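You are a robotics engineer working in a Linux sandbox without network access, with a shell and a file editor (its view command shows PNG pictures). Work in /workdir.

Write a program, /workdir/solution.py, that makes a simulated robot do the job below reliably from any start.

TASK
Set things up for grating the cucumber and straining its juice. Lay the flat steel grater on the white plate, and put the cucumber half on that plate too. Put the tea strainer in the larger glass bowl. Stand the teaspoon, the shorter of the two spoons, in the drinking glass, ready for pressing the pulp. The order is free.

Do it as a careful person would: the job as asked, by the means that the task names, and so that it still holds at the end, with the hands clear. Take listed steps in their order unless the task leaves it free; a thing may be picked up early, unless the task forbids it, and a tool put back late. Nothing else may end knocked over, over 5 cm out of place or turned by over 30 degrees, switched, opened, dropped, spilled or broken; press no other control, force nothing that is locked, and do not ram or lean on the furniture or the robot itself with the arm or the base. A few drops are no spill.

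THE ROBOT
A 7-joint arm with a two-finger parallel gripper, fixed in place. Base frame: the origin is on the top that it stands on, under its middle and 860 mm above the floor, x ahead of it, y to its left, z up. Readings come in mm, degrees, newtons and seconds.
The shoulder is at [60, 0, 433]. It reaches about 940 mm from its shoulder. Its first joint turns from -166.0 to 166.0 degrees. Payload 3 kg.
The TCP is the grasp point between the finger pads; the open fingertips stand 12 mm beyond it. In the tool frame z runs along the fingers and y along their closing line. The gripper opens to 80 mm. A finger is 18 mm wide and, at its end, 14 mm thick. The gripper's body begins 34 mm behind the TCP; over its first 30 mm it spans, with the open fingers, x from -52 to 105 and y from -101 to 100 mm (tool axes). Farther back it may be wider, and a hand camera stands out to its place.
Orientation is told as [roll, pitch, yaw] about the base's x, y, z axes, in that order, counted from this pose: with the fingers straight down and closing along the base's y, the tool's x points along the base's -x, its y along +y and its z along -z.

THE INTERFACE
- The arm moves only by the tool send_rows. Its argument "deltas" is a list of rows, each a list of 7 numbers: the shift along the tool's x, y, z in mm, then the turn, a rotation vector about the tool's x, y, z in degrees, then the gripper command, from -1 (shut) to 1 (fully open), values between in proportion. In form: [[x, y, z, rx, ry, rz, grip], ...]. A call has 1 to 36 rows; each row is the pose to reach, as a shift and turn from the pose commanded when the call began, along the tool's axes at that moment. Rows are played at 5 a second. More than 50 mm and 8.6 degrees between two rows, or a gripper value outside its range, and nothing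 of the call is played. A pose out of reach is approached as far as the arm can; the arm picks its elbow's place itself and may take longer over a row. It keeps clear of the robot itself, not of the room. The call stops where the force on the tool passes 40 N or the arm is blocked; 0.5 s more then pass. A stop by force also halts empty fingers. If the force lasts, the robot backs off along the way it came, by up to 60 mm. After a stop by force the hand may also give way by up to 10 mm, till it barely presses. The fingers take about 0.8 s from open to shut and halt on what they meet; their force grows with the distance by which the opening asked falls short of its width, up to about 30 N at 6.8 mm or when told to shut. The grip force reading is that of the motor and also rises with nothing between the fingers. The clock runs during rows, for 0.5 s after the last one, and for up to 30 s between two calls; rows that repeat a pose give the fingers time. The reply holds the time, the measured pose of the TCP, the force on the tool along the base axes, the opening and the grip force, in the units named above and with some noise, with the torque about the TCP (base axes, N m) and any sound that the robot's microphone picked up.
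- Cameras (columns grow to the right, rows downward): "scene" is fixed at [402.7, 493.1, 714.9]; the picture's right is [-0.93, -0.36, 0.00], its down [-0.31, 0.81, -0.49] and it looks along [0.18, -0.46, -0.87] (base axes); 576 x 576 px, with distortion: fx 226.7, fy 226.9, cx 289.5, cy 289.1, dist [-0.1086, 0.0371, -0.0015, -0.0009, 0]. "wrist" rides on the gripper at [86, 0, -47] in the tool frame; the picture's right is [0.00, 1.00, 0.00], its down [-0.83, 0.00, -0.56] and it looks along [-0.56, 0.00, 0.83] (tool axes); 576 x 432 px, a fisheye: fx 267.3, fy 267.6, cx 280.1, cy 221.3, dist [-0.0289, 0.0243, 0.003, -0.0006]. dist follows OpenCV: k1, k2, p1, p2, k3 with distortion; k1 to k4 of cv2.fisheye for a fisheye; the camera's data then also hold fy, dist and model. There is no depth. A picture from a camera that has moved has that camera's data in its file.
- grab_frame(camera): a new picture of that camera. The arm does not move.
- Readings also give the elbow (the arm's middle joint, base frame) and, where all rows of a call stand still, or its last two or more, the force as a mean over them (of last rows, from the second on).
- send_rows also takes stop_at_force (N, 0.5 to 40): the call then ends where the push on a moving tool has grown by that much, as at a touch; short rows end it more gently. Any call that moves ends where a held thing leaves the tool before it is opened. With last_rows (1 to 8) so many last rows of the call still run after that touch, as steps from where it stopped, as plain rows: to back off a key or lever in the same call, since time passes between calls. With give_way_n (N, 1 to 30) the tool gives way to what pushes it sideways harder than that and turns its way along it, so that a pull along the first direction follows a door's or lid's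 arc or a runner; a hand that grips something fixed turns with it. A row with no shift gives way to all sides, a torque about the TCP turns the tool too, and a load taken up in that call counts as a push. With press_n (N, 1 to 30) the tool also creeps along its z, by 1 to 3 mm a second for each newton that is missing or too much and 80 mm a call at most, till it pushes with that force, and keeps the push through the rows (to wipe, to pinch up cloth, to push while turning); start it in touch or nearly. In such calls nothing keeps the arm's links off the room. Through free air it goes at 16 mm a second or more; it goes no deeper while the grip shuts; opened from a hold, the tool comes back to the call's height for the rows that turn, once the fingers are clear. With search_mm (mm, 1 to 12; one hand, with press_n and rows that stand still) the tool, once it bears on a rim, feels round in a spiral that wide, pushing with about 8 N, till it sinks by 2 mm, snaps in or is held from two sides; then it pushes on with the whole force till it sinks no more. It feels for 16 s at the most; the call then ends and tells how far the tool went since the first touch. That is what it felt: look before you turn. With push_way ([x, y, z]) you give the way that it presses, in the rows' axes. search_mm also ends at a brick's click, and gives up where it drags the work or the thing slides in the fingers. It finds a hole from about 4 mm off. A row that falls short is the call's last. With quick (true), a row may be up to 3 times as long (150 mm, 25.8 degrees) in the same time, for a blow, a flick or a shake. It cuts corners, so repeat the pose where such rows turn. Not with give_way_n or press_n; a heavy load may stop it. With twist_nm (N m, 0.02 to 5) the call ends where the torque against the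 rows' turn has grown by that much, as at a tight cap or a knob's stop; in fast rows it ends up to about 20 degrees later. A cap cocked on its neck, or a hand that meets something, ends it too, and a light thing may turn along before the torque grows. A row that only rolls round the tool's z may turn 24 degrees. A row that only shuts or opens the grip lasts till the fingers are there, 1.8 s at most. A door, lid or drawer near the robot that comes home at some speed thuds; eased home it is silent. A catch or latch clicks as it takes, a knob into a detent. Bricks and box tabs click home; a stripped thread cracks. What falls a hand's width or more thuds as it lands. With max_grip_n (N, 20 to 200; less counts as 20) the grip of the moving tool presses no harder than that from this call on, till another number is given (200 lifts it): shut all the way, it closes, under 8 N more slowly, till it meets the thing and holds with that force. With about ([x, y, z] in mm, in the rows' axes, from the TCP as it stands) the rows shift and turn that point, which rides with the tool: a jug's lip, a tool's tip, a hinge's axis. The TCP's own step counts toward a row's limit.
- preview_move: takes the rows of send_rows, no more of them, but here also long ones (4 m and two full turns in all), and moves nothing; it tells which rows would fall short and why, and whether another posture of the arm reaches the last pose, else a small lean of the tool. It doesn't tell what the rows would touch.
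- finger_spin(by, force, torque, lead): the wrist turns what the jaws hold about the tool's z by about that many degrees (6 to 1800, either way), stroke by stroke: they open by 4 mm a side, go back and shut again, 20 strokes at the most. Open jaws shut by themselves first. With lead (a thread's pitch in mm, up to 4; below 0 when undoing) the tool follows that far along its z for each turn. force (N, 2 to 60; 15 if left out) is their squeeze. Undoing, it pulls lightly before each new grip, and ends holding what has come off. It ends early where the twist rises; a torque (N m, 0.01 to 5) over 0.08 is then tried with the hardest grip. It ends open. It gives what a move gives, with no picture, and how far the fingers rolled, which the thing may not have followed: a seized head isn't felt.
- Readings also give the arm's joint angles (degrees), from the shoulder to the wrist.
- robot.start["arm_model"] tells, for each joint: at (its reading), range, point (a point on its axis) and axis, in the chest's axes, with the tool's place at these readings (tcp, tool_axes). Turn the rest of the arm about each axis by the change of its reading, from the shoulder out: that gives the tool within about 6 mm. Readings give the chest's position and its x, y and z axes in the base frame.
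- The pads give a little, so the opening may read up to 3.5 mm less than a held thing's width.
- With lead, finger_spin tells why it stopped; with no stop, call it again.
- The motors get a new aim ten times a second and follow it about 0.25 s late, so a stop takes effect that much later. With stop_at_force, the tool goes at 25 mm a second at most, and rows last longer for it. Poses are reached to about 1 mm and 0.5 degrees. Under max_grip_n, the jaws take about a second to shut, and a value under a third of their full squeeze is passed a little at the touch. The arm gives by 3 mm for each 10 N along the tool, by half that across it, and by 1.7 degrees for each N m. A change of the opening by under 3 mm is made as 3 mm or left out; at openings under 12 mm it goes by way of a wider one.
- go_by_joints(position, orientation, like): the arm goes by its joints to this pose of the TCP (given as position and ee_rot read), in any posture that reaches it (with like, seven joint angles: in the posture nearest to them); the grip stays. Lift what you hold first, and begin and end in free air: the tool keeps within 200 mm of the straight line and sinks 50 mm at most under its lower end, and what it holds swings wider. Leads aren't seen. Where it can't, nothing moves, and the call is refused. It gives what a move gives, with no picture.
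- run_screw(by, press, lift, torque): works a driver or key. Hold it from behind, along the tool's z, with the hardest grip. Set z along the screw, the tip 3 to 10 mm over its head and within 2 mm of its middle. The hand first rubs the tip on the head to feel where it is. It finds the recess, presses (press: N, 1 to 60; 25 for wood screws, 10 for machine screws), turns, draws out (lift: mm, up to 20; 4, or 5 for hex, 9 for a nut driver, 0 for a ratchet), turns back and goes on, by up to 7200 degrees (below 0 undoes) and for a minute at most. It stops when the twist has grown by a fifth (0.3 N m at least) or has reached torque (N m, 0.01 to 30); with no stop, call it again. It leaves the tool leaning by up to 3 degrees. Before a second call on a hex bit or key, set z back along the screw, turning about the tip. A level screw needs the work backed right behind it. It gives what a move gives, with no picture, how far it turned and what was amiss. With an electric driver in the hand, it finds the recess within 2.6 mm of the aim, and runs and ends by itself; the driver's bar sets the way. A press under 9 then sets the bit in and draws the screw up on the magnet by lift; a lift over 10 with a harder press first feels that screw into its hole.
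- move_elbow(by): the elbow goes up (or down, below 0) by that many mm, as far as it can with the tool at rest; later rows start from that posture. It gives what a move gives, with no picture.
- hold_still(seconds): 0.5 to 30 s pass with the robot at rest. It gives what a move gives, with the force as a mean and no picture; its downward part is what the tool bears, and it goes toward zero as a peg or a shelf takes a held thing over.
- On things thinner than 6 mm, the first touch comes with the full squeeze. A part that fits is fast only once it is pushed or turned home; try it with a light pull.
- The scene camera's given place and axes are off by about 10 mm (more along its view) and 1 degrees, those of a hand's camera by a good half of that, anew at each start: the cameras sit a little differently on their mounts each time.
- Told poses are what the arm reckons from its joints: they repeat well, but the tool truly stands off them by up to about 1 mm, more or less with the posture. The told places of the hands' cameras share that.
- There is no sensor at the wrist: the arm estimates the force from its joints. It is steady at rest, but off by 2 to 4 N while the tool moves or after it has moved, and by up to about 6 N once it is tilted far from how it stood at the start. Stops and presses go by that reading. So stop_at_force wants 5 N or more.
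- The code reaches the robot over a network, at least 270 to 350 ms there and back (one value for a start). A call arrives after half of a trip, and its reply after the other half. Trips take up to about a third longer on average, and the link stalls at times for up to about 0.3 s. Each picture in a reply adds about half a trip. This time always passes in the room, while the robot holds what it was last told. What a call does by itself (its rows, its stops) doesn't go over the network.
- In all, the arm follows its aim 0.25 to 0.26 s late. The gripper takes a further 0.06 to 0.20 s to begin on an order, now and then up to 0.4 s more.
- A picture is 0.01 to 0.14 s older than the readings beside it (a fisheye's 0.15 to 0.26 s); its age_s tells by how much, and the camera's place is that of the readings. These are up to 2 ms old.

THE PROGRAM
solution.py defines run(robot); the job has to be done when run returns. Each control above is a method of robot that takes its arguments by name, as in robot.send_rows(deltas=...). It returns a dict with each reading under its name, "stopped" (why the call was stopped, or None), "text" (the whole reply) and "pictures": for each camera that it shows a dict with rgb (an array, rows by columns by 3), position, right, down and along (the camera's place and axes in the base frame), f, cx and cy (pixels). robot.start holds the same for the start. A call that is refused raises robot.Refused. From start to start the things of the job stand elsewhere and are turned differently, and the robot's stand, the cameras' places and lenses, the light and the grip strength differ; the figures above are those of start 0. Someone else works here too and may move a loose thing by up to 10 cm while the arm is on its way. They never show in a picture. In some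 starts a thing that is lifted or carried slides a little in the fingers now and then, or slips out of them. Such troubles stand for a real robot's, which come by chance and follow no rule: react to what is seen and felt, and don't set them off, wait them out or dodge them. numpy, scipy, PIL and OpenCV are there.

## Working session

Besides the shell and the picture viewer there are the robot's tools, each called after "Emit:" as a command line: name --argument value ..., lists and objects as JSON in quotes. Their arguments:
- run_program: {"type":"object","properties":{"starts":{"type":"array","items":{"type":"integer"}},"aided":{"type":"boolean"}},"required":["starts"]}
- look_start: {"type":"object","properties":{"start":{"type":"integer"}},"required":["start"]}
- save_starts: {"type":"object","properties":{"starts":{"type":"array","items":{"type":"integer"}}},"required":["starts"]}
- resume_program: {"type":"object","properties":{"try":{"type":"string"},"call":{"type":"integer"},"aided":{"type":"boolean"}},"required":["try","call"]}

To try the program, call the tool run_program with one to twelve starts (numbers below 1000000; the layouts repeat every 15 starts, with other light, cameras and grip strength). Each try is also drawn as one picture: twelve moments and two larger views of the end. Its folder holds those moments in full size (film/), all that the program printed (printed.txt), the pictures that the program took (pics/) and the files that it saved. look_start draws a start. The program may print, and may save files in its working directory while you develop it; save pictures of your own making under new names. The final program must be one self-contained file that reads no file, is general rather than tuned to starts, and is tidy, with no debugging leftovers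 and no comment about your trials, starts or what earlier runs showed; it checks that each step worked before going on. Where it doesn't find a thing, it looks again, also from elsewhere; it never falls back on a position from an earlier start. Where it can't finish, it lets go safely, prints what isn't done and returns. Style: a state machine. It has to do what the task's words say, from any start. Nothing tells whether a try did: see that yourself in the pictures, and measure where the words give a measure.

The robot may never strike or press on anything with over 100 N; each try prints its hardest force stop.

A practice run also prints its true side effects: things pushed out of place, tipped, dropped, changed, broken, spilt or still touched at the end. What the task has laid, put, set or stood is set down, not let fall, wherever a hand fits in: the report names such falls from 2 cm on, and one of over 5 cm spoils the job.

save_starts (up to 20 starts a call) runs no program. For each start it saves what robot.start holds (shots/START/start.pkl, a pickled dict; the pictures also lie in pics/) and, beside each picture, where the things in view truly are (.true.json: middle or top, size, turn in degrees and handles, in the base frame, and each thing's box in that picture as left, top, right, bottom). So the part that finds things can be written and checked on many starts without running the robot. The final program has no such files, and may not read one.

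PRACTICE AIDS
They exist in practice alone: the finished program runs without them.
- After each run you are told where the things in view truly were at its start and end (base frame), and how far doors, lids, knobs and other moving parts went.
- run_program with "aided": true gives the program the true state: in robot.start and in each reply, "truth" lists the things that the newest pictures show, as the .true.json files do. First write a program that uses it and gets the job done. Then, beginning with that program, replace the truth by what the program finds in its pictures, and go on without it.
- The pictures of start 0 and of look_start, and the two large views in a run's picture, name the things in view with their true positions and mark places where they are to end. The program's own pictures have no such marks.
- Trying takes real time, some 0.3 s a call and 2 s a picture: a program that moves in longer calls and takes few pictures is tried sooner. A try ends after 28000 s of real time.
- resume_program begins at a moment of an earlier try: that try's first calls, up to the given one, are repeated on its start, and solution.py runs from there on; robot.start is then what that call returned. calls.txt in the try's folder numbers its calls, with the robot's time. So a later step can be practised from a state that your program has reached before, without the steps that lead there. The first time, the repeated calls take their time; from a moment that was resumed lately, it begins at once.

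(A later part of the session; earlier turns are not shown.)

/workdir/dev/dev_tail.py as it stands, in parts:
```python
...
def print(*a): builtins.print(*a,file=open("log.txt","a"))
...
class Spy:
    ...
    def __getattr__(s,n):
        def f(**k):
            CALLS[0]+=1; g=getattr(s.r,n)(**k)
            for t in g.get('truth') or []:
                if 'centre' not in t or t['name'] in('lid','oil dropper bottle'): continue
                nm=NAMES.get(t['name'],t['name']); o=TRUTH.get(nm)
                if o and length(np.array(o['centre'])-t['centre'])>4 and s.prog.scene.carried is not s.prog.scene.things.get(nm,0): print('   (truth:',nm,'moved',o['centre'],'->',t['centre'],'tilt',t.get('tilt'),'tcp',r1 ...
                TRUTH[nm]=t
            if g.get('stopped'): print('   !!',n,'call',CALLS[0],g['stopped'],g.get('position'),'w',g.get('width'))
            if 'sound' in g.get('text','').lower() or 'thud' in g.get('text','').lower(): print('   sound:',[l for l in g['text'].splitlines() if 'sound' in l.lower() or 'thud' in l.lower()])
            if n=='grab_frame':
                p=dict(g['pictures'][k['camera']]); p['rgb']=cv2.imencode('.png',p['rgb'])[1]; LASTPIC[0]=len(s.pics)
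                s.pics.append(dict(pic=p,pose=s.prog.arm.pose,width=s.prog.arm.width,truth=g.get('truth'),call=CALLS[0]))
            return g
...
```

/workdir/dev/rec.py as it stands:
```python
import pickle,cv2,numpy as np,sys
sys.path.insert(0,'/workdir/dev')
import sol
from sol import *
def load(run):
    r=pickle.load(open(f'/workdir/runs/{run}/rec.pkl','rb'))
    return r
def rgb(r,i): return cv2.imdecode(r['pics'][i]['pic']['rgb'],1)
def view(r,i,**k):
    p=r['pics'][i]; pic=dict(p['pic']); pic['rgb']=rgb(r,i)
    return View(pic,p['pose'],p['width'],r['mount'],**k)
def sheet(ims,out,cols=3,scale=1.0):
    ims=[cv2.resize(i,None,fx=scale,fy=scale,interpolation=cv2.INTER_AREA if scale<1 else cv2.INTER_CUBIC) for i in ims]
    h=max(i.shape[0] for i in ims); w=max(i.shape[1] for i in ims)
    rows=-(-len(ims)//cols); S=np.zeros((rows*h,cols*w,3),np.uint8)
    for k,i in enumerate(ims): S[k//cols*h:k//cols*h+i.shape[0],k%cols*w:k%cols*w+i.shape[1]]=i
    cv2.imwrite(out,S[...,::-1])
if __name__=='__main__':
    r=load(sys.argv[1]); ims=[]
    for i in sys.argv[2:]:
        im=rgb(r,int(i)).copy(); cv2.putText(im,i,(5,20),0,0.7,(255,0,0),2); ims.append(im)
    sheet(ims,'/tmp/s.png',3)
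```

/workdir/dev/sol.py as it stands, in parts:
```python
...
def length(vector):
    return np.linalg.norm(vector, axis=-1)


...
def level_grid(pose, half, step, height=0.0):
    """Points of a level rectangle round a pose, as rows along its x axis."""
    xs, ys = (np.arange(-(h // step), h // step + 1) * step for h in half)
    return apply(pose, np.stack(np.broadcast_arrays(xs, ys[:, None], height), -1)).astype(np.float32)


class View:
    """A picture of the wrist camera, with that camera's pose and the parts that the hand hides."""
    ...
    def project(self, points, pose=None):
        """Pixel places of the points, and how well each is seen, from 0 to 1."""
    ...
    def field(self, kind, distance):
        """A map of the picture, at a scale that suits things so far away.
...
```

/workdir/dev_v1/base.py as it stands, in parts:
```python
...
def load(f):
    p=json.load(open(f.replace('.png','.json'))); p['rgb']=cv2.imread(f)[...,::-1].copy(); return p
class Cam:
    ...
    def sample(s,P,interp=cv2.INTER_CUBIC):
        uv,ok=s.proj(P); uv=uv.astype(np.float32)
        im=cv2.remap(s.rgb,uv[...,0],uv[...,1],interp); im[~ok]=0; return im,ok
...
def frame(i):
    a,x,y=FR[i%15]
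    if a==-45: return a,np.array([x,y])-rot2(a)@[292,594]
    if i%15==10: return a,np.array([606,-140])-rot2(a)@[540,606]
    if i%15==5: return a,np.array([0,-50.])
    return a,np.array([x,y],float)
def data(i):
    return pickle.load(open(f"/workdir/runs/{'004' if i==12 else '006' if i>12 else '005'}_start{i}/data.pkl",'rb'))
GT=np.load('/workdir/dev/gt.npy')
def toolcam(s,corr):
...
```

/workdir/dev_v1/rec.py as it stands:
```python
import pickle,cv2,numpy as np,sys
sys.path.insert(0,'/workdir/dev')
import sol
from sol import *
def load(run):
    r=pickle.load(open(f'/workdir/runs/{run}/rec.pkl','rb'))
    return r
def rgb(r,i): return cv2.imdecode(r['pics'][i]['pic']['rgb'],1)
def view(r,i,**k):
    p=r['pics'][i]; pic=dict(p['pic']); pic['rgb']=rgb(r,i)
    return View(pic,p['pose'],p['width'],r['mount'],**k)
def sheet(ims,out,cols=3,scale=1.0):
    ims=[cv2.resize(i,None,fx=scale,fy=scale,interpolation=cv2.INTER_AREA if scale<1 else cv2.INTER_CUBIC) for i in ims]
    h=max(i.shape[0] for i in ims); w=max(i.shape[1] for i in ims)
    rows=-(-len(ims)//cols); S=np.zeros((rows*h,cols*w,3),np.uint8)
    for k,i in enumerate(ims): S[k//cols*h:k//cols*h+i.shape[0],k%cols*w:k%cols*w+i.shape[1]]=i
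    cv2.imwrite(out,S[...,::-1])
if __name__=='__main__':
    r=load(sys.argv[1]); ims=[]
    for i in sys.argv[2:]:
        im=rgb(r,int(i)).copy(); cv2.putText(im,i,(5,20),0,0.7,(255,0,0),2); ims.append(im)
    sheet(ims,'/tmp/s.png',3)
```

```bash
cd /workdir; ls runs | grep 010; ls -la runs/010_start0 runs/010_start8 2>&1 | head -30; free -m; cat /sys/fs/cgroup/memory.events /sys/fs/cgroup/memory.peak /sys/fs/cgroup/memory.max 2>/dev/null; df -h /workdir /tmp; cut -c1-250 runs/010_start8/log.txt
```

```text
010_start0
010_start1
010_start10
010_start12
010_start2
010_start3
010_start4
010_start5
010_start6
010_start7
010_start8
010_start9
runs/010_start0:
total 96
drwxr-xr-x  4 agent agent  4096 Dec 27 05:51 .
drwxr-xr-x 34 agent agent  4096 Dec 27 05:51 ..
drwxr-xr-x  2 agent agent  4096 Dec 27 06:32 .link
-rw-r--r--  1 agent agent  5920 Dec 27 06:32 log.txt
drwxr-xr-x  2 agent agent  4096 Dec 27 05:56 pics
-rw-r--r--  1 agent agent     0 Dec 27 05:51 printed.txt
-rw-r--r--  1 agent agent 72682 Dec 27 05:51 solution.py

runs/010_start8:
total 26632
drwxr-xr-x  4 agent agent     4096 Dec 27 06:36 .
drwxr-xr-x 34 agent agent     4096 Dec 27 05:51 ..
-rw-r--r--  1 agent agent     5953 Jan  1  1970 calls.txt
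drwxr-xr-x  2 agent agent     4096 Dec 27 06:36 film
-rw-r--r--  1 agent agent  1014272 Jan  1  1970 film.png
-rw-r--r--  1 agent agent    15867 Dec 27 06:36 log.txt
drwxr-xr-x  2 agent agent    12288 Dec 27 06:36 pics
-rw-r--r--  1 agent agent        0 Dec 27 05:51 printed.txt
-rw-r--r--  1 agent agent 26131912 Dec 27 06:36 rec.pkl
-rw-r--r--  1 agent agent    72682 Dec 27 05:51 solution.py
               total        used        free      shared  buff/cache   available
Mem:            3984         344        3594          13         267        3640
Swap:              0           0           0
Filesystem      Size  Used Avail Use% Mounted on
/dev/vda        252G  2.4G   79G   3% /
/dev/vda        252G  2.4G   79G   3% /
== ORIENT  call 0 t 0 real 0
   table [[1.0, 0.0, 0.0, 600.0], [0.0, 1.0, 0.0, 240.0], [0.0, 0.0, 1.0, 0.0], [0.0, 0.0, 0.0, 1.0]] 1.7
== SURVEY  call 10 t 18 real 18
== CHOOSE  call 32 t 54 real 187
    grater ([875.8, -39.4], 'true [875.0, -39.0, 2.0] yaw -35.0 tilt 0 z[-1.0, 5.0] err 0.9')
    cucumber half ([660.1, -120.8], 'true [655.0, -117.0, 19.0] yaw 119.0 tilt 3 z[-3.0, 42.0] err 6.4')
    tea strainer ([231.4, -55.5], 'true [231.0, -54.0, 24.0] yaw -167.0 tilt 0 z[0.0, 47.0] err 1.6')
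    teaspoon ([850.8, 195.6], 'true [851.0, 197.0, 7.0] yaw 176.0 tilt 0 z[0.0, 14.0] err 1.4')
    tablespoon ([970.5, 209.0], 'true [972.0, 210.0, 9.0] yaw 93.0 tilt 0 z[0.0, 18.0] err 1.8')
    plate ([556.0, 322.0], 'true [557.0, 322.0, 11.0] yaw -151.0 tilt 0 z[0.0, 22.0] err 1.0')
    large bowl ([272.0, 480.8], 'true [272.0, 482.0, 35.0] yaw -152.0 tilt 0 z[0.0, 69.0] err 1.2')
    drinking glass ([820.8, 435.2], 'true [820.0, 437.0, 46.0] yaw 33.0 tilt 0 z[0.0, 92.0] err 1.9')
    small bowl ([338.3, 188.9], 'true [337.0, 190.0, 24.0] yaw 0.0 tilt 0 z[0.0, 49.0] err 1.7')
    dish ([1077.5, 430.7], 'true [1077.0, 430.0, 15.0] yaw 0.0 tilt 0 z[0.0, 30.0] err 0.9')
    bottle ([532.7, 548.1], 'true [537.0, 550.0, 74.0] yaw 8.0 tilt 0 z[0.0, 148.0] err 4.7')
== LOCATE grater call 32 t 54 real 187
   find plate [555.5, 321.2, 0.0] 0.0 score 0.95 true [557.0, 322.0, 11.0] yaw -151.0 tilt 0 z[0.0, 22.0] err 1.7 pic 16
   find grater [875.0, -36.9, 0.0] 55.6 score 0.8 true [875.0, -39.0, 2.0] yaw -35.0 tilt 0 z[-1.0, 5.0] err 2.1 pic 18
== APPROACH grater call 41 t 96 real 209
   plan 6.0 parking False [-100.0, 0.0, 2.5] 30 0.0 a0 b0 cam- [-8.1, 68.8, -1.4, 58.6, 1.7, 52.7, -65.2]
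   track grater [875.4, -39.8, 0.0] 55.6 score 0.64 true [875.0, -39.0, 2.0] yaw -35.0 tilt 0 z[-1.0, 5.0] err 0.9 pic 19
   rival grater [875.0, -40.9, 0.0] 55.6 score 0.64 true [875.0, -39.0, 2.0] yaw -35.0 tilt 0 z[-1.0, 5.0] err 1.9 pic 19
== GRASP grater call 43 t 100 real 213
   (truth: grater moved [875.0, -39.0, 2.0] -> [829.0, 7.0, 2.0] tilt 0 tcp [818.8, -122.6, 96.9] )
   down off [0.7, 0.0, 3.9] F [-1.3, 1.3, 6.2] w 50.1 gf 0.9 None
   (truth: grater moved [829.0, 7.0, 2.0] -> [841.0, -3.0, 2.0] tilt 0 tcp [819.7, -122.3, 15.2] )
   shut off [1.4, -0.2, 4.1] F [-1.1, 3.0, 5.9] w 0.0 gf 30.9 None
GRASP: the fingers missed the grater
== RECOVER grater call 48 t 111 real 220
== CHOOSE grater call 50 t 115 real 223
== LOCATE grater call 50 t 115 real 223
   find plate [554.9, 322.6, 0.0] 0.0 score 0.92 true [557.0, 322.0, 11.0] yaw -151.0 tilt 0 z[0.0, 22.0] err 2.1 pic 21
   find grater [841.7, 1.1, 0.0] 73.5 score 0.82 true [842.0, 0.0, 2.0] yaw -17.0 tilt 0 z[-1.0, 5.0] err 1.2 pic 23
   find grater [841.7, 1.1, 0.0] 73.7 score 0.83 true [842.0, 0.0, 2.0] yaw -17.0 tilt 0 z[-1.0, 5.0] err 1.2 pic 25
== APPROACH grater call 63 t 134 real 242
   plan 5.7 parking False [-100.0, 0.0, 2.5] 30 0.0 a0 b-0 cam- [-8.5, 66.5, 2.0, 63.0, -2.4, 50.6, -79.8]
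   track grater [843.1, -1.4, 0.0] 74.0 score 0.67 true [842.0, 0.0, 2.0] yaw -17.0 tilt 0 z[-1.0, 5.0] err 1.7 pic 26
   rival grater [843.1, -1.0, 0.0] 74.0 score 0.67 true [842.0, 0.0, 2.0] yaw -17.0 tilt 0 z[-1.0, 5.0] err 1.5 pic 26
== GRASP grater call 65 t 139 real 246
   !! send_rows call 69 stopped in row 2: the force on the tool passed its limit at 40 N (the readings are from after the stop); the commanded pose is now the measured one [815.1, -97.6, 12.3] w 49.9
   down off [-0.4, -0.1, 1.0] F [0.3, 0.3, -1.2] w 49.9 gf 0.0 stopped in row 2: the force on the tool passed its limit at 40 N (the readings are from after the stop); the commanded pose is now the measured one
   shut off [0.1, -0.3, 1.1] F [-0.8, -1.1, -1.1] w 29.1 gf 39.9 None
   held w 29.1 pred [842.7, -1.5, 85.6] 74.0 tilt 0.1 true [843.0, -1.0, 86.0] yaw -16.0 tilt 0 z[83.0, 89.0] err 0.5 pic 27
== CARRY grater call 72 t 152 real 253
   held w 29.1 pred [602.7, 308.7, 88.9] 134.8 tilt 4.3 true [602.0, 310.0, 90.0] yaw 45.0 tilt 4 z[78.0, 101.0] err 1.5 pic 28
   track plate [559.6, 321.0, 0.0] 0.0 score 0.55 true [557.0, 322.0, 11.0] yaw -151.0 tilt 0 z[0.0, 22.0] err 2.8 pic 28
   rival plate [559.6, 320.9, 0.0] 0.0 score 0.55 true [557.0, 322.0, 11.0] yaw -151.0 tilt 0 z[0.0, 22.0] err 2.8 pic 28
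== PLACE grater call 74 t 155 real 256
   down off [0.3, 0.5, 0.4] F [-0.5, 1.5, -1.1] w 29.1 gf 39.3 None
   held w 29.1 pred [608.0, 307.6, 19.9] 134.9 tilt 4.2 true [607.0, 308.0, 20.0] yaw 45.0 tilt 4 z[8.0, 32.0] err 1.1 pic 29
   track plate [566.5, 319.9, 0.0] 0.0 score 0.15 true [557.0, 322.0, 11.0] yaw -151.0 tilt 0 z[0.0, 22.0] err 9.8 pic 29
   rival plate [571.6, 319.9, 0.0] 0.0 score 0.16 true [557.0, 322.0, 11.0] yaw -151.0 tilt 0 z[0.0, 22.0] err 14.7 pic 29
== CHECK grater call 79 t 166 real 263
   check [608.1, 307.5, 17.9] true [607.0, 308.0, 19.0] yaw 45.0 tilt 5 z[5.0, 33.0] err 1.1 target [559.6, 321.0, 0.0] pic 32
== CHOOSE grater call 86 t 177 real 270
== LOCATE cucumber half call 86 t 177 real 270
   find plate [553.6, 322.2, 0.0] 0.0 score 0.91 true [557.0, 322.0, 11.0] yaw -151.0 tilt 0 z[0.0, 22.0] err 3.4 pic 34
   find cucumber half [653.0, -116.0, 0.0] 114.5 score 0.99 true [655.0, -117.0, 19.0] yaw 119.0 tilt 3 z[-3.0, 42.0] err 2.3 pic 36
== APPROACH cucumber half call 95 t 192 real 281
   plan 0.6 parking False [3.0, 0.0, 21.0] 40 0.0 a0 b0 cam- [-11.2, 40.6, 0.3, 112.7, -0.4, 26.7, -125.0]
   track cucumber half [651.2, -106.7, 0.0] 115.3 score 0.98 true [655.0, -117.0, 19.0] yaw 119.0 tilt 3 z[-3.0, 42.0] err 11.0 pic 37
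   rival cucumber half [651.1, -106.3, 0.0] -65.5 score 0.98 true [655.0, -117.0, 19.0] yaw 119.0 tilt 3 z[-3.0, 42.0] err 11.4 pic 37
== GRASP cucumber half call 97 t 196 real 284
   down off [0.3, 0.6, -0.1] F [-0.3, 0.9, -0.1] w 64.0 gf 0.1 None
   shut off [0.2, 0.7, -0.2] F [-0.3, 0.8, 0.1] w 34.4 gf 37.4 None
   held w 34.4 pred [650.7, -107.6, 103.8] 115.3 tilt 0.0 true [656.0, -118.0, 104.0] yaw 115.0 tilt 3 z[81.0, 127.0] err 11.7 pic 38
== CARRY cucumber half call 104 t 208 real 292
   held w 34.4 pred [512.0, 288.1, 97.3] -170.1 tilt 0.2 true [523.0, 290.0, 97.0] yaw -170.0 tilt 3 z[75.0, 120.0] err 11.1 pic 39
   track plate [552.8, 323.0, 0.0] 0.0 score 0.61 true [557.0, 322.0, 11.0] yaw -151.0 tilt 0 z[0.0, 22.0] err 4.3 pic 39
   rival plate [552.8, 322.9, 0.0] 0.0 score 0.61 true [557.0, 322.0, 11.0] yaw -151.0 tilt 0 z[0.0, 22.0] err 4.3 pic 39
== PLACE cucumber half call 106 t 211 real 296
   down off [-0.3, 0.1, -0.0] F [0.8, 0.1, 1.1] w 34.4 gf 37.7 None
   held w 34.4 pred [511.1, 288.5, 27.5] -170.2 tilt 0.2 true [522.0, 291.0, 28.0] yaw -170.0 tilt 3 z[5.0, 50.0] err 11.2 pic 40
   track plate [550.2, 323.7, 0.0] 0.0 score 0.32 true [557.0, 322.0, 11.0] yaw -151.0 tilt 0 z[0.0, 22.0] err 7.0 pic 40
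   rival plate [550.4, 323.7, 0.0] 0.0 score 0.32 true [557.0, 322.0, 11.0] yaw -151.0 tilt 0 z[0.0, 22.0] err 6.8 pic 40
== CHECK cucumber half call 111 t 273 real 878
   check [511.2, 288.5, 8.5] true [522.0, 291.0, 25.0] yaw -170.0 tilt 3 z[3.0, 48.0] err 11.2 target [552.8, 323.0, 0.0] pic 43
== CHOOSE cucumber half call 118 t 298 real 2477
== LOCATE tea strainer call 118 t 298 real 2477
   find large bowl [270.2, 481.7, 0.0] 0.0 score 0.64 true [272.0, 482.0, 35.0] yaw -152.0 tilt 0 z[0.0, 69.0] err 1.8 pic 45
   find tea strainer [229.9, -55.9, 0.0] -167.4 score 0.66 true [231.0, -54.0, 24.0] yaw -167.0 tilt 0 z[0.0, 47.0] err 2.1 pic 47
== APPROACH tea strainer call 128 t 318 real 2491
   plan 3.1 parking False [-10.0, 0.0, 21.6] 17 0.0 a35 b0 cam+ [-9.3, 17.1, 0.6, 162.9, -21.5, 35.1, 0.3]
   track tea strainer [231.1, -54.7, 0.0] -166.7 score 0.55 true [231.0, -54.0, 24.0] yaw -167.0 tilt 0 z[0.0, 47.0] err 0.7 pic 48
   rival tea strainer [231.2, -54.7, 0.0] -166.8 score 0.55 true [231.0, -54.0, 24.0] yaw -167.0 tilt 0 z[0.0, 47.0] err 0.7 pic 48
== GRASP tea strainer call 130 t 325 real 2497
   down off [-0.2, -0.0, -0.3] F [0.7, 1.7, 0.0] w 35.9 gf 0.0 None
   shut off [0.0, -0.0, -0.3] F [1.0, 1.6, -0.1] w 17.1 gf 40.3 None
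   held w 17.1 pred [256.9, -48.5, 109.4] -166.7 tilt 0.0 true [257.0, -48.0, 109.0] yaw -167.0 tilt 1 z[85.0, 133.0] err 0.5 pic 49
== CARRY tea strainer call 137 t 340 real 2504
   held w 16.9 pred [300.9, 507.5, 152.1] -139.8 tilt 32.6 true [302.0, 507.0, 151.0] yaw -140.0 tilt 37 z[76.0, 225.0] err 1.2 pic 50
   track large bowl [272.3, 480.9, 0.0] 0.0 score 0.3 true [272.0, 482.0, 35.0] yaw -152.0 tilt 0 z[0.0, 69.0] err 1.1 pic 50
   rival large bowl [254.2, 502.9, 0.0] 0.0 score 0.21 true [272.0, 482.0, 35.0] yaw -152.0 tilt 0 z[0.0, 69.0] err 27.5 pic 50
== PLACE tea strainer call 140 t 346 real 2509
   down off [0.3, 0.9, 2.6] F [1.7, 0.9, 4.1] w 16.9 gf 40.1 None
   held w 16.9 pred [303.6, 507.7, 59.5] -139.9 tilt 32.3 true [304.0, 508.0, 58.0] yaw -140.0 tilt 35 z[-14.0, 131.0] err 0.5 pic 51
   track large bowl [271.9, 477.4, 0.0] 0.0 score 0.12 true [272.0, 482.0, 35.0] yaw -152.0 tilt 0 z[0.0, 69.0] err 4.6 pic 51
   rival large bowl [261.1, 461.0, 0.0] 0.0 score 0.2 true [272.0, 482.0, 35.0] yaw -152.0 tilt 0 z[0.0, 69.0] err 23.6 pic 51
== CHECK tea strainer call 145 t 361 real 2518
   check [313.3, 516.0, 39.2] true [304.0, 508.0, 58.0] yaw -140.0 tilt 34 z[-14.0, 129.0] err 0.5 target [272.3, 480.9, 0.0] pic 54
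== CHOOSE tea strainer call 153 t 376 real 2528
== LOCATE teaspoon call 153 t 376 real 2528
   find drinking glass [819.6, 435.1, 0.0] 0.0 score 0.86 true [820.0, 437.0, 46.0] yaw 33.0 tilt 0 z[0.0, 92.0] err 2.0 pic 56
   find teaspoon [849.4, 195.9, 0.0] 175.6 score 0.52 true [851.0, 197.0, 7.0] yaw 176.0 tilt 0 z[0.0, 14.0] err 1.9 pic 58
== APPROACH teaspoon call 163 t 393 real 2540
   plan 4.2 parking True [-17.0, 0.0, 8.1] 7 0.0 a-30 b0 cam- [17.3, 67.0, -5.4, 72.2, -22.6, 13.7, -138.4]
   track teaspoon [850.4, 197.7, 0.0] 176.5 score 0.79 true [851.0, 197.0, 7.0] yaw 176.0 tilt 0 z[0.0, 14.0] err 0.9 pic 59
   rival teaspoon [850.6, 197.6, 0.0] 176.4 score 0.79 true [851.0, 197.0, 7.0] yaw 176.0 tilt 0 z[0.0, 14.0] err 0.7 pic 59
== GRASP teaspoon call 166 t 405 real 2549
   down off [0.1, 0.2, 0.8] F [-1.5, 0.1, 1.8] w 23.8 gf 0.2 None
   shut off [0.4, 0.4, 0.8] F [-0.2, 1.0, 2.4] w 6.1 gf 39.4 None
   !! send_rows call 172 stopped in row 4: the held thing left the tool; the commanded pose is now the measured one [855.9, 197.2, 55.5] w 0.0
GRASP: the teaspoon slipped out
== RECOVER teaspoon call 172 t 419 real 2557
== CHOOSE teaspoon call 174 t 423 real 2559
== LOCATE teaspoon call 174 t 423 real 2559
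   find drinking glass [820.0, 437.8, 0.0] 0.0 score 0.85 true [820.0, 437.0, 46.0] yaw 33.0 tilt 0 z[0.0, 92.0] err 0.8 pic 61
   find teaspoon [849.4, 198.9, 0.0] 176.7 score 0.58 true [849.0, 198.0, 7.0] yaw 176.0 tilt 5 z[-1.0, 15.0] err 1.0 pic 63
== APPROACH teaspoon call 184 t 438 real 2571
   plan 3.7 parking True [-17.0, 0.0, 8.1] 7 0.0 a-30 b-0 cam- [18.6, 67.2, -6.7, 72.3, -18.3, 13.0, -142.3]
   track teaspoon [848.8, 199.0, 0.0] 176.2 score 0.85 true [849.0, 198.0, 7.0] yaw 176.0 tilt 5 z[-1.0, 15.0] err 1.0 pic 64
   rival teaspoon [848.7, 199.0, 0.0] 176.1 score 0.85 true [849.0, 198.0, 7.0] yaw 176.0 tilt 5 z[-1.0, 15.0] err 1.0 pic 64
== GRASP teaspoon call 186 t 444 real 2576
   !! send_rows call 190 stopped in row 2: the force on the tool passed its limit at 40 N (the readings are from after the stop); the commanded pose is now the measured one [864.8, 197.9, 15.2] w 23.6
   down off [-1.0, 0.1, 1.0] F [0.3, 1.3, 0.8] w 23.6 gf 0.1 stopped in row 2: the force on the tool passed its limit at 40 N (the readings are from after the stop); the commanded pose is now the measured one
   shut off [-0.9, -0.0, 1.0] F [0.4, -0.3, 0.3] w 6.1 gf 40.1 None
   held w 6.1 pred [827.1, 200.2, 91.0] 176.3 tilt 0.1 true [828.0, 200.0, 91.0] yaw 177.0 tilt 4 z[83.0, 99.0] err 0.9 pic 65
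== CARRY teaspoon call 193 t 459 real 2585
   held w 6.1 pred [599.8, 59.6, 82.5] 30.3 tilt 0.0 true [599.0, 60.0, 82.0] yaw 30.0 tilt 4 z[74.0, 91.0] err 0.9 pic 66
== PLACE teaspoon call 196 t 466 real 2592
   down off [0.0, -0.2, -0.1] F [-0.8, -0.1, -0.4] w 6.1 gf 39.8 None
   held w 6.1 pred [600.0, 59.7, 7.4] 29.8 tilt 0.0 true [599.0, 60.0, 7.0] yaw 30.0 tilt 4 z[-1.0, 16.0] err 1.1 pic 67
== CHOOSE teaspoon call 201 t 479 real 2600
== LOCATE teaspoon call 201 t 479 real 2600
   find drinking glass [819.7, 436.3, 0.0] 0.0 score 0.86 true [820.0, 437.0, 46.0] yaw 33.0 tilt 0 z[0.0, 92.0] err 0.7 pic 69
   find teaspoon [599.5, 59.6, 0.0] 29.8 score 0.7 true [599.0, 59.0, 7.0] yaw 30.0 tilt 5 z[-1.0, 15.0] err 0.8 pic 71
== APPROACH teaspoon call 211 t 498 real 2617
   plan 4.8 parking False [-38.0, 0.0, 4.3] 7 0.0 a15 b-0 cam+ [-14.4, 34.8, 10.1, 139.1, -28.8, -6.4, -187.6]
   track teaspoon [597.9, 59.1, 0.0] 30.1 score 0.63 true [599.0, 59.0, 7.0] yaw 30.0 tilt 5 z[-1.0, 15.0] err 1.1 pic 72
   rival teaspoon [597.7, 59.0, 0.0] 30.0 score 0.63 true [599.0, 59.0, 7.0] yaw 30.0 tilt 5 z[-1.0, 15.0] err 1.3 pic 72
== GRASP teaspoon call 213 t 504 real 2623
   down off [-0.1, 0.3, 0.9] F [-1.2, -0.6, 3.4] w 24.0 gf 0.0 None
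   shut off [0.2, 0.1, 0.9] F [1.3, 1.3, 2.1] w 7.2 gf 40.1 None
   held w 7.2 pred [588.3, 53.4, 91.0] 30.1 tilt 0.0 true [590.0, 54.0, 91.0] yaw 30.0 tilt 5 z[82.0, 99.0] err 1.8 pic 73
== CARRY teaspoon call 220 t 518 real 2632
   held w 7.0 pred [816.6, 446.4, 190.9] -61.6 tilt 85.3 true [817.0, 446.0, 189.0] yaw -61.0 tilt 86 z[117.0, 260.0] err 0.6 pic 74
   track drinking glass [819.7, 436.3, 0.0] 0.0 score 0.0 true [820.0, 437.0, 46.0] yaw 33.0 tilt 0 z[0.0, 92.0] err 0.7 pic 74
   rival drinking glass [761.5, 541.8, 0.0] 0.0 score 0.24 true [820.0, 437.0, 46.0] yaw 33.0 tilt 0 z[0.0, 92.0] err 120.0 pic 74
   find drinking glass [818.9, 438.3, 0.0] 0.0 score 0.87 true [820.0, 437.0, 46.0] yaw 33.0 tilt 0 z[0.0, 92.0] err 1.7 pic 76
move refused: it found no way there; nothing moved
CARRY: no way back to the drinking glass
== RECOVER teaspoon call 229 t 534 real 2648
   find drinking glass [820.3, 437.9, 0.0] 0.0 score 0.88 true [820.0, 437.0, 46.0] yaw 33.0 tilt 0 z[0.0, 92.0] err 0.9 pic 78
== CARRY teaspoon call 235 t 550 real 2660
move refused: it found no way there; nothing moved
CARRY: the teaspoon did not get to its place
== RECOVER teaspoon call 236 t 550 real 2661
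   find drinking glass [819.9, 437.8, 0.0] 0.0 score 0.88 true [820.0, 437.0, 46.0] yaw 33.0 tilt 0 z[0.0, 92.0] err 0.8 pic 80
== CARRY teaspoon call 242 t 566 real 2674
move refused: it found no way there; nothing moved
CARRY: the teaspoon did not get to its place
== RECOVER teaspoon call 243 t 566 real 2675
   find drinking glass [819.6, 438.1, 0.0] 0.0 score 0.89 true [820.0, 437.0, 46.0] yaw 33.0 tilt 0 z[0.0, 92.0] err 1.1 pic 82
== CARRY teaspoon call 249 t 581 real 2688
move refused: it found no way there; nothing moved
CARRY: the teaspoon did not get to its place
== RECOVER teaspoon call 250 t 581 real 2689
   find drinking glass [818.9, 438.3, 0.0] 0.0 score 0.89 true [820.0, 437.0, 46.0] yaw 33.0 tilt 0 z[0.0, 92.0] err 1.7 pic 84
== CARRY teaspoon call 256 t 597 real 2702
move refused: it found no way there; nothing moved
CARRY: the teaspoon did not get to its place
== RECOVER teaspoon call 257 t 597 real 2703
== CARRY teaspoon call 258 t 604 real 2707
   held w 7.0 pred [599.5, 60.2, 82.9] -0.0 tilt 0.1 true [598.0, 60.0, 76.0] yaw 1.0 tilt 14 z[53.0, 99.0] err 1.5 pic 85
== PLACE teaspoon call 261 t 610 real 2714
   down off [0.1, 0.4, -0.0] F [-0.3, 0.3, 1.7] w 7.0 gf 40.6 None
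   held w 7.0 pred [600.1, 60.4, 7.6] -0.0 tilt 0.2 true [599.0, 60.0, 8.0] yaw 1.0 tilt 8 z[-2.0, 19.0] err 1.2 pic 86
== CHOOSE teaspoon call 266 t 624 real 2723
== FINISH teaspoon call 266 t 624 real 2723
Done: lay the grater on the plate
Done: put the cucumber half on the plate
Done: put the tea strainer in the larger bowl
Not done: stand the teaspoon in the glass
```

```bash
cd /workdir
grep -v rival runs/010_start12/log.txt | cut -c1-230 | sed -n '16,200p'; tail -32 runs/010_start8/calls.txt | head -12
```

```text
== LOCATE grater call 32 t 52 real 175
   find plate [474.5, 207.0, 0.0] 0.0 score 0.91 true [476.0, 208.0, 11.0] yaw 13.0 tilt 0 z[0.0, 22.0] err 1.8 pic 15
   find grater [667.2, -131.6, 0.0] -42.5 score 0.69 true [667.0, -131.0, 2.0] yaw -131.0 tilt 0 z[-1.0, 5.0] err 0.6 pic 17
== APPROACH grater call 41 t 90 real 199
   plan 1.7 parking False [32.0, 0.0, 2.5] 66 0.0 a0 b-0 cam- [-15.9, 47.5, 2.3, 100.7, -3.2, 31.9, 30.9]
   track grater [669.1, -133.4, 0.0] -42.4 score 0.4 true [667.0, -131.0, 2.0] yaw -131.0 tilt 0 z[-1.0, 5.0] err 3.2 pic 18
== GRASP grater call 43 t 95 real 205
   down off [0.4, 0.3, 1.0] F [0.4, 1.3, 2.7] w 79.9 gf 0.1 None
   shut off [0.2, -0.1, 1.1] F [-0.3, 1.1, 2.4] w 64.3 gf 31.4 None
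   held w 64.3 pred [669.3, -133.6, 86.3] -42.4 tilt 0.0 true [666.0, -132.0, 86.0] yaw -131.0 tilt 0 z[83.0, 89.0] err 3.7 pic 19
== CARRY grater call 50 t 108 real 211
   held w 64.3 pred [430.4, 183.1, 89.4] -0.3 tilt 4.1 true [427.0, 182.0, 89.0] yaw -89.0 tilt 4 z[78.0, 101.0] err 3.6 pic 20
   track plate [474.9, 207.2, 0.0] 0.0 score 0.61 true [476.0, 208.0, 11.0] yaw 13.0 tilt 0 z[0.0, 22.0] err 1.4 pic 20
== PLACE grater call 52 t 111 real 214
   down off [0.0, -0.1, -0.0] F [0.1, 0.8, -1.2] w 64.3 gf 32.2 None
   held w 64.3 pred [431.1, 183.0, 19.4] 0.3 tilt 4.1 true [428.0, 183.0, 20.0] yaw -89.0 tilt 4 z[7.0, 32.0] err 3.1 pic 21
   track plate [475.7, 206.4, 0.0] 0.0 score 0.53 true [476.0, 208.0, 11.0] yaw 13.0 tilt 0 z[0.0, 22.0] err 1.6 pic 21
== CHECK grater call 57 t 122 real 222
   check [430.9, 183.0, 17.4] true [428.0, 183.0, 19.0] yaw -89.0 tilt 5 z[5.0, 33.0] err 3.1 target [474.9, 207.2, 0.0] pic 24
== CHOOSE grater call 65 t 133 real 229
== LOCATE cucumber half call 65 t 133 real 229
   find plate [474.1, 207.2, 0.0] 0.0 score 0.91 true [476.0, 208.0, 11.0] yaw 13.0 tilt 0 z[0.0, 22.0] err 2.0 pic 26
   find cucumber half [427.1, -133.0, 0.0] 158.6 score 0.99 true [429.0, -136.0, 19.0] yaw 160.0 tilt 3 z[-3.0, 42.0] err 3.5 pic 28
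== APPROACH cucumber half call 74 t 148 real 241
   plan 0.9 parking False [3.0, 0.0, 21.0] 40 0.0 a-0 b0 cam+ [-22.4, 22.8, 0.9, 154.4, -6.8, 2.9, 6.6]
   track cucumber half [435.1, -135.9, 0.0] 157.8 score 0.96 true [429.0, -136.0, 19.0] yaw 160.0 tilt 3 z[-3.0, 42.0] err 6.2 pic 29
== GRASP cucumber half call 76 t 152 real 243
   down off [0.2, 0.2, 0.0] F [0.5, 0.4, 0.3] w 64.1 gf 0.2 None
   shut off [0.3, 0.2, 0.1] F [0.6, 0.7, 0.6] w 36.2 gf 31.0 None
   held w 36.0 pred [434.4, -135.9, 104.1] 157.8 tilt 0.1 true [430.0, -133.0, 104.0] yaw 159.0 tilt 4 z[81.0, 127.0] err 5.3 pic 30
== CARRY cucumber half call 83 t 165 real 250
   held w 36.0 pred [464.6, 260.7, 97.7] 130.1 tilt 0.2 true [461.0, 265.0, 98.0] yaw 132.0 tilt 4 z[74.0, 121.0] err 5.7 pic 31
   track plate [474.4, 205.8, 0.0] 0.0 score 0.58 true [476.0, 208.0, 11.0] yaw 13.0 tilt 0 z[0.0, 22.0] err 2.7 pic 31
== PLACE cucumber half call 85 t 168 real 254
   down off [-0.4, -0.1, -0.5] F [0.2, 0.7, -0.8] w 35.8 gf 30.4 None
   held w 35.8 pred [464.6, 258.9, 27.0] 130.1 tilt 0.2 true [461.0, 263.0, 27.0] yaw 132.0 tilt 4 z[4.0, 51.0] err 5.5 pic 32
   track plate [479.9, 202.3, 0.0] 0.0 score 0.34 true [476.0, 208.0, 11.0] yaw 13.0 tilt 0 z[0.0, 22.0] err 6.9 pic 32
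== CHECK cucumber half call 90 t 180 real 263
   check [464.7, 258.8, 8.0] true [460.0, 263.0, 25.0] yaw 131.0 tilt 4 z[2.0, 48.0] err 6.2 target [474.4, 205.8, 0.0] pic 35
== CHOOSE cucumber half call 97 t 190 real 271
== LOCATE tea strainer call 97 t 190 real 271
   find large bowl [270.9, 443.4, 0.0] 0.0 score 0.49 true [271.0, 445.0, 35.0] yaw -10.0 tilt 0 z[0.0, 69.0] err 1.6 pic 37
   find tea strainer [216.1, -26.7, 0.0] 68.0 score 0.68 true [215.0, -26.0, 24.0] yaw 68.0 tilt 0 z[0.0, 47.0] err 1.3 pic 39
== APPROACH tea strainer call 107 t 204 real 283
   plan 5.9 parking True [44.3, 0.0, 36.5] 70 -35 a-25 b17 cam- [65.1, 15.1, -42.4, 170.5, 8.8, 28.2, -20.9]
   track tea strainer [216.3, -26.3, 0.0] 68.4 score 0.81 true [215.0, -26.0, 24.0] yaw 68.0 tilt 0 z[0.0, 47.0] err 1.3 pic 40
== GRASP tea strainer call 110 t 215 real 293
   (truth: tea strainer moved [215.0, -26.0, 24.0] -> [271.0, -49.0, 24.0] tilt 3 tcp [251.5, 27.6, 121.4] )
   down off [0.3, -0.1, -0.1] F [-1.1, -0.2, 1.7] w 79.9 gf 0.1 None
   shut off [-0.0, 0.2, -0.2] F [-1.0, -0.5, 0.3] w 0.0 gf 21.9 None
GRASP: the fingers missed the tea strainer
== RECOVER tea strainer call 115 t 226 real 301
== CHOOSE tea strainer call 117 t 235 real 359
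== LOCATE tea strainer call 117 t 235 real 359
   find large bowl [270.7, 445.2, 0.0] 0.0 score 0.48 true [271.0, 445.0, 35.0] yaw -10.0 tilt 0 z[0.0, 69.0] err 0.3 pic 42
   find tea strainer [272.4, -50.7, 0.0] 56.6 score 0.75 true [271.0, -49.0, 24.0] yaw 56.0 tilt 3 z[-2.0, 49.0] err 2.2 pic 44
   find tea strainer [272.3, -50.4, 0.0] 55.4 score 0.51 true [271.0, -49.0, 24.0] yaw 56.0 tilt 3 z[-2.0, 49.0] err 1.9 pic 46
== APPROACH tea strainer call 132 t 293 real 2492
   plan 4.9 parking False [-10.0, 0.0, 21.6] 17 0.0 a15 b4 cam- [2.1, 15.4, -12.7, 167.6, 105.8, 19.4, -171.1]
   track tea strainer [272.7, -49.0, 0.0] 56.4 score 0.69 true [271.0, -49.0, 24.0] yaw 56.0 tilt 3 z[-2.0, 49.0] err 1.7 pic 47
== GRASP tea strainer call 135 t 305 real 2503
   down off [0.1, -0.1, 0.2] F [-0.1, 1.5, -0.3] w 35.6 gf 0.1 None
   shut off [0.1, 0.0, 0.2] F [0.0, 1.5, -0.6] w 17.1 gf 31.8 None
   held w 17.3 pred [268.9, -60.2, 109.0] 56.4 tilt 0.0 true [268.0, -61.0, 109.0] yaw 56.0 tilt 1 z[84.0, 133.0] err 1.2 pic 48
== CARRY tea strainer call 142 t 320 real 2512
   held w 17.3 pred [250.7, 410.8, 151.9] 60.0 tilt 32.9 true [250.0, 409.0, 152.0] yaw 59.0 tilt 33 z[81.0, 223.0] err 1.9 pic 49
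   track large bowl [271.5, 444.0, 0.0] 0.0 score 0.35 true [271.0, 445.0, 35.0] yaw -10.0 tilt 0 z[0.0, 69.0] err 1.1 pic 49
== PLACE tea strainer call 144 t 326 real 2517
   down off [-0.1, 0.1, 0.6] F [0.3, 1.6, 2.5] w 17.3 gf 32.1 None
   held w 17.3 pred [251.1, 409.0, 57.4] 60.0 tilt 33.0 true [250.0, 408.0, 58.0] yaw 59.0 tilt 33 z[-13.0, 129.0] err 1.5 pic 50
   track large bowl [270.6, 442.8, 0.0] 0.0 score 0.22 true [271.0, 445.0, 35.0] yaw -10.0 tilt 1 z[-1.0, 71.0] err 2.3 pic 50
== CHECK tea strainer call 149 t 340 real 2527
   check [244.6, 397.7, 37.3] true [253.0, 410.0, 57.0] yaw 60.0 tilt 33 z[-14.0, 128.0] err 2.1 target [271.5, 444.0, 0.0] pic 53
== CHOOSE tea strainer call 158 t 356 real 2537
== LOCATE teaspoon call 158 t 356 real 2537
   (truth: cotton pad moved [1072.0, 390.0, 1.0] -> [1004.0, 504.0, 1.0] tilt None tcp [656.6, 217.7, 160.1] )
   (truth: cotton pad moved [1004.0, 504.0, 1.0] -> [1072.0, 390.0, 1.0] tilt None tcp [656.6, 217.7, 160.1] )
   (truth: cotton pad moved [1072.0, 390.0, 1.0] -> [1004.0, 504.0, 1.0] tilt None tcp [823.1, 321.8, 159.4] )
   (truth: cotton pad moved [1004.0, 504.0, 1.0] -> [1072.0, 390.0, 1.0] tilt None tcp [823.1, 321.8, 159.4] )
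   (truth: cotton pad moved [1072.0, 390.0, 1.0] -> [1004.0, 504.0, 1.0] tilt None tcp [823.1, 321.8, 159.4] )
   (truth: cotton pad moved [1004.0, 504.0, 1.0] -> [1072.0, 390.0, 1.0] tilt None tcp [823.1, 321.8, 159.4] )
   (truth: cotton pad moved [1072.0, 390.0, 1.0] -> [1004.0, 504.0, 1.0] tilt None tcp [816.2, 363.8, 168.3] )
   (truth: cotton pad moved [1004.0, 504.0, 1.0] -> [1072.0, 390.0, 1.0] tilt None tcp [816.2, 363.8, 168.3] )
   find drinking glass [845.5, 367.2, 0.0] 0.0 score 0.84 true [846.0, 368.0, 46.0] yaw -34.0 tilt 0 z[0.0, 92.0] err 1.0 pic 55
   find teaspoon [849.2, -51.8, 0.0] -95.1 score 0.71 true [850.0, -52.0, 7.0] yaw -95.0 tilt 0 z[0.0, 14.0] err 0.9 pic 57
== APPROACH teaspoon call 169 t 380 real 2553
   plan 7.5 parking False [-27.0, 0.0, 6.1] 7 0.0 a15 b8 cam+ [1.6, 69.4, -0.0, 58.6, -21.5, 47.9, -68.3]
   track teaspoon [850.2, -51.8, 0.0] -94.5 score 0.55 true [850.0, -52.0, 7.0] yaw -95.0 tilt 0 z[0.0, 14.0] err 0.3 pic 58
== GRASP teaspoon call 171 t 387 real 2559
   down off [-0.1, -0.7, 2.4] F [-0.1, -0.8, 3.4] w 24.1 gf 0.0 None
   shut off [-0.7, 0.1, 1.1] F [0.0, 0.1, 1.4] w 6.3 gf 32.3 None
   held w 6.3 pred [845.5, -40.3, 90.9] -94.5 tilt 0.0 true [844.0, -41.0, 91.0] yaw -96.0 tilt 1 z[83.0, 98.0] err 1.6 pic 59
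== CARRY teaspoon call 178 t 402 real 2569
   (truth: cotton pad moved [1072.0, 390.0, 1.0] -> [1004.0, 504.0, 1.0] tilt None tcp [845.6, -13.2, 100.5] )
   (truth: cotton pad moved [1004.0, 504.0, 1.0] -> [1072.0, 390.0, 1.0] tilt None tcp [845.6, -13.2, 100.5] )
   (truth: cotton pad moved [1072.0, 390.0, 1.0] -> [1004.0, 504.0, 1.0] tilt None tcp [854.4, 357.4, 222.1] )
   (truth: cotton pad moved [1004.0, 504.0, 1.0] -> [1072.0, 390.0, 1.0] tilt None tcp [854.4, 357.4, 222.1] )
   (truth: cotton pad moved [1072.0, 390.0, 1.0] -> [1004.0, 504.0, 1.0] tilt None tcp [847.0, 373.7, 218.8] )
   (truth: cotton pad moved [1004.0, 504.0, 1.0] -> [1072.0, 390.0, 1.0] tilt None tcp [847.0, 373.7, 218.8] )
   held w 6.3 pred [851.2, 377.3, 190.6] -121.3 tilt 80.9 true [850.0, 377.0, 191.0] yaw -130.0 tilt 81 z[120.0, 261.0] err 1.3 pic 60
   track drinking glass [848.9, 369.7, 0.0] 0.0 score 0.28 true [846.0, 368.0, 46.0] yaw -34.0 tilt 0 z[0.0, 92.0] err 3.4 pic 60
   (truth: cotton pad moved [1072.0, 390.0, 1.0] -> [1004.0, 504.0, 1.0] tilt None tcp [847.0, 373.7, 218.8] )
   (truth: cotton pad moved [1004.0, 504.0, 1.0] -> [1072.0, 390.0, 1.0] tilt None tcp [847.0, 373.7, 218.8] )
   (truth: cotton pad moved [1072.0, 390.0, 1.0] -> [1004.0, 504.0, 1.0] tilt None tcp [817.9, 378.4, 206.3] )
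   (truth: cotton pad moved [1004.0, 504.0, 1.0] -> [1072.0, 390.0, 1.0] tilt None tcp [817.9, 378.4, 206.3] )
   (truth: cotton pad moved [1072.0, 390.0, 1.0] -> [1004.0, 504.0, 1.0] tilt None tcp [788.3, 420.6, 173.6] )
   find drinking glass [844.9, 368.0, 0.0] 0.0 score 0.85 true [846.0, 368.0, 46.0] yaw -34.0 tilt 0 z[0.0, 92.0] err 1.1 pic 62
   (truth: cotton pad moved [1004.0, 504.0, 1.0] -> [1072.0, 390.0, 1.0] tilt None tcp [741.3, 431.6, 130.4] )
   (truth: cotton pad moved [1072.0, 390.0, 1.0] -> [1004.0, 504.0, 1.0] tilt None tcp [831.0, 387.6, 216.3] )
   (truth: cotton pad moved [1004.0, 504.0, 1.0] -> [1072.0, 390.0, 1.0] tilt None tcp [831.0, 387.6, 216.3] )
== PLACE teaspoon call 188 t 426 real 2589
   (truth: cotton pad moved [1072.0, 390.0, 1.0] -> [1004.0, 504.0, 1.0] tilt None tcp [846.8, 373.4, 218.4] )
   (truth: cotton pad moved [1004.0, 504.0, 1.0] -> [1072.0, 390.0, 1.0] tilt None tcp [846.8, 373.4, 218.4] )
   (truth: cotton pad moved [1072.0, 390.0, 1.0] -> [1004.0, 504.0, 1.0] tilt None tcp [846.6, 375.2, 218.9] )
   (truth: cotton pad moved [1004.0, 504.0, 1.0] -> [1072.0, 390.0, 1.0] tilt None tcp [846.6, 375.2, 218.9] )
   down off [-0.2, -0.3, -0.2] F [-0.5, 1.5, -1.2] w 6.3 gf 31.5 None
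   (truth: cotton pad moved [1072.0, 390.0, 1.0] -> [1004.0, 504.0, 1.0] tilt None tcp [846.3, 374.5, 113.7] )
   (truth: cotton pad moved [1004.0, 504.0, 1.0] -> [1072.0, 390.0, 1.0] tilt None tcp [846.3, 374.5, 113.7] )
   held w 6.3 pred [850.7, 378.1, 85.5] -120.3 tilt 81.2 true [850.0, 379.0, 85.0] yaw -132.0 tilt 81 z[15.0, 156.0] err 1.1 pic 63
   track drinking glass [843.8, 367.5, 0.0] 0.0 score 0.03 true [846.0, 368.0, 46.0] yaw -34.0 tilt 0 z[0.0, 92.0] err 2.2 pic 63
   (truth: teaspoon moved [850.0, 379.0, 85.0] -> [853.0, 379.0, 67.0] tilt 54 tcp [846.3, 374.5, 113.7] )
   (truth: cotton pad moved [1072.0, 390.0, 1.0] -> [1004.0, 504.0, 1.0] tilt None tcp [846.3, 374.5, 113.7] )
   (truth: cotton pad moved [1004.0, 504.0, 1.0] -> [1072.0, 390.0, 1.0] tilt None tcp [846.3, 374.5, 113.7] )
   (truth: cotton pad moved [1072.0, 390.0, 1.0] -> [1004.0, 504.0, 1.0] tilt None tcp [846.2, 374.5, 113.6] )
   (truth: cotton pad moved [1004.0, 504.0, 1.0] -> [1072.0, 390.0, 1.0] tilt None tcp [846.2, 374.5, 113.6] )
== CHECK teaspoon call 193 t 439 real 2597
   (truth: cotton pad moved [1072.0, 390.0, 1.0] -> [1004.0, 504.0, 1.0] tilt None tcp [823.6, 346.3, 174.9] )
   (truth: cotton pad moved [1004.0, 504.0, 1.0] -> [1072.0, 390.0, 1.0] tilt None tcp [823.6, 346.3, 174.9] )
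   (truth: cotton pad moved [1072.0, 390.0, 1.0] -> [1004.0, 504.0, 1.0] tilt None tcp [823.6, 345.9, 175.0] )
   (truth: cotton pad moved [1004.0, 504.0, 1.0] -> [1072.0, 390.0, 1.0] tilt None tcp [796.0, 345.3, 235.7] )
   (truth: cotton pad moved [1072.0, 390.0, 1.0] -> [1004.0, 504.0, 1.0] tilt None tcp [796.0, 345.3, 235.7] )
   (truth: cotton pad moved [1004.0, 504.0, 1.0] -> [1072.0, 390.0, 1.0] tilt None tcp [818.7, 304.7, 227.6] )
   (truth: cotton pad moved [1072.0, 390.0, 1.0] -> [1004.0, 504.0, 1.0] tilt None tcp [818.7, 304.7, 227.6] )
   check [854.1, 384.1, 84.4] true [853.0, 379.0, 67.0] yaw -129.0 tilt 54 z[7.0, 128.0] err 2.5 target [844.9, 368.0, 0.0] pic 66
== CHOOSE teaspoon call 200 t 454 real 2606
== FINISH teaspoon call 200 t 454 real 2606
Done: lay the grater on the plate
Done: put the cucumber half on the plate
Done: put the tea strainer in the larger bowl
Done: stand the teaspoon in the glass
230 545.4 s go_by_joints
231 547.0 s go_by_joints
232 547.5 s grab_frame
233 550.0 s go_by_joints
234 550.5 s grab_frame
235 557.5 s send_rows
236 560.8 s go_by_joints
237 562.4 s go_by_joints
238 563.0 s grab_frame
239 565.5 s go_by_joints
240 566.0 s grab_frame
241 573.2 s send_rows
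```

```bash
cd /workdir/dev; sed -i "s/in('lid','oil dropper bottle')/in('lid','oil dropper bottle','cotton pad')/" dev_tail.py; cat > t11.py <<'E'
from rec import *
import base,pickle
MT=pickle.load(open('mt2.pkl','rb'))
acc=[];ims=[]
for i in range(15):
    D=base.data(i)
    for s in D['shots']:
        if s['tag'] in('scene','fingers'): continue
        t=[t for t in s['truth'] if t['name']=='cucumber half']
        if not t: continue
        t=t[0]; v=View(s['pic'],s['pose'],s['width'],MT[i][0]); c=np.array(t['centre']); d=v.place-c
        sl=np.degrees(np.arccos(d[2]/length(d)))
        if sl>14 or length(d)>330: continue
        g=level_grid(frame([*c[:2],0],t['yaw']),(60,40),0.25,20.0); sp,seen=v.project(g)
        if seen.min()<1: continue
        m=sample(v.field('green',length(d)),sp); acc.append(m)
        if len(ims)<7: ims.append(np.dstack([sample(v.rgb[...,k].astype(np.float32),sp) for k in range(3)]).astype(np.uint8)); ims.append(np.dstack([m*255]*3).astype(np.uint8))
A=np.mean(acc,0); print(len(acc))
for x in range(-40,44,4):
    col=A[:,240+4*x]; w=np.nonzero(col>0.5)[0]; print(x,(w.min()/4-40,w.max()/4-40) if len(w) else None,end='; ')
row=A[160]; w=np.nonzero(row>0.5)[0]; print(w.min()/4-60,w.max()/4-60)
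ims.append(np.dstack([A*255]*3).astype(np.uint8)); sheet(ims,'/tmp/s.png',3)
E
python t11.py; cp /tmp/s.png /tmp/s1.png; python - <<'E'
import sys; sys.path.insert(0,'/workdir/dev')
from rec import *
ims=[]
for run,ids in (('010_start12',(59,60,63,64,65,66)),('010_start8',(73,74,85))):
    r=load(run)
    for i in ids: im=rgb(r,i).copy(); cv2.putText(im,str(i),(5,20),0,0.7,(255,0,0),2); ims.append(im)
sheet(ims,'/tmp/s.png',3)
E
```

```text
18
-40 None; -36 None; -32 (np.float64(-7.0), np.float64(6.25)); -28 (np.float64(-11.25), np.float64(10.75)); -24 (np.float64(-13.25), np.float64(13.0)); -20 (np.float64(-14.75), np.float64(14.5)); -16 (np.float64(-15.75), np.float64(15.5)); -12 (np.float64(-16.5), np.float64(16.5)); -8 (np.float64(-17.25), np.float64(17.0)); -4 (np.float64(-17.5), np.float64(17.25)); 0 (np.float64(-18.0), np.float64(18.0)); 4 (np.float64(-18.25), np.float64(18.0)); 8 (np.float64(-18.75), np.float64(18.25)); 12 (np.float64(-18.75), np.float64(18.5)); 16 (np.float64(-19.0), np.float64(18.75)); 20 (np.float64(-19.25), np.float64(18.75)); 24 (np.float64(-19.25), np.float64(19.0)); 28 (np.float64(-19.5), np.float64(19.0)); 32 (np.float64(-19.25), np.float64(19.0)); 36 (np.float64(-18.5), np.float64(18.25)); 40 None; -34.0 38.5
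```

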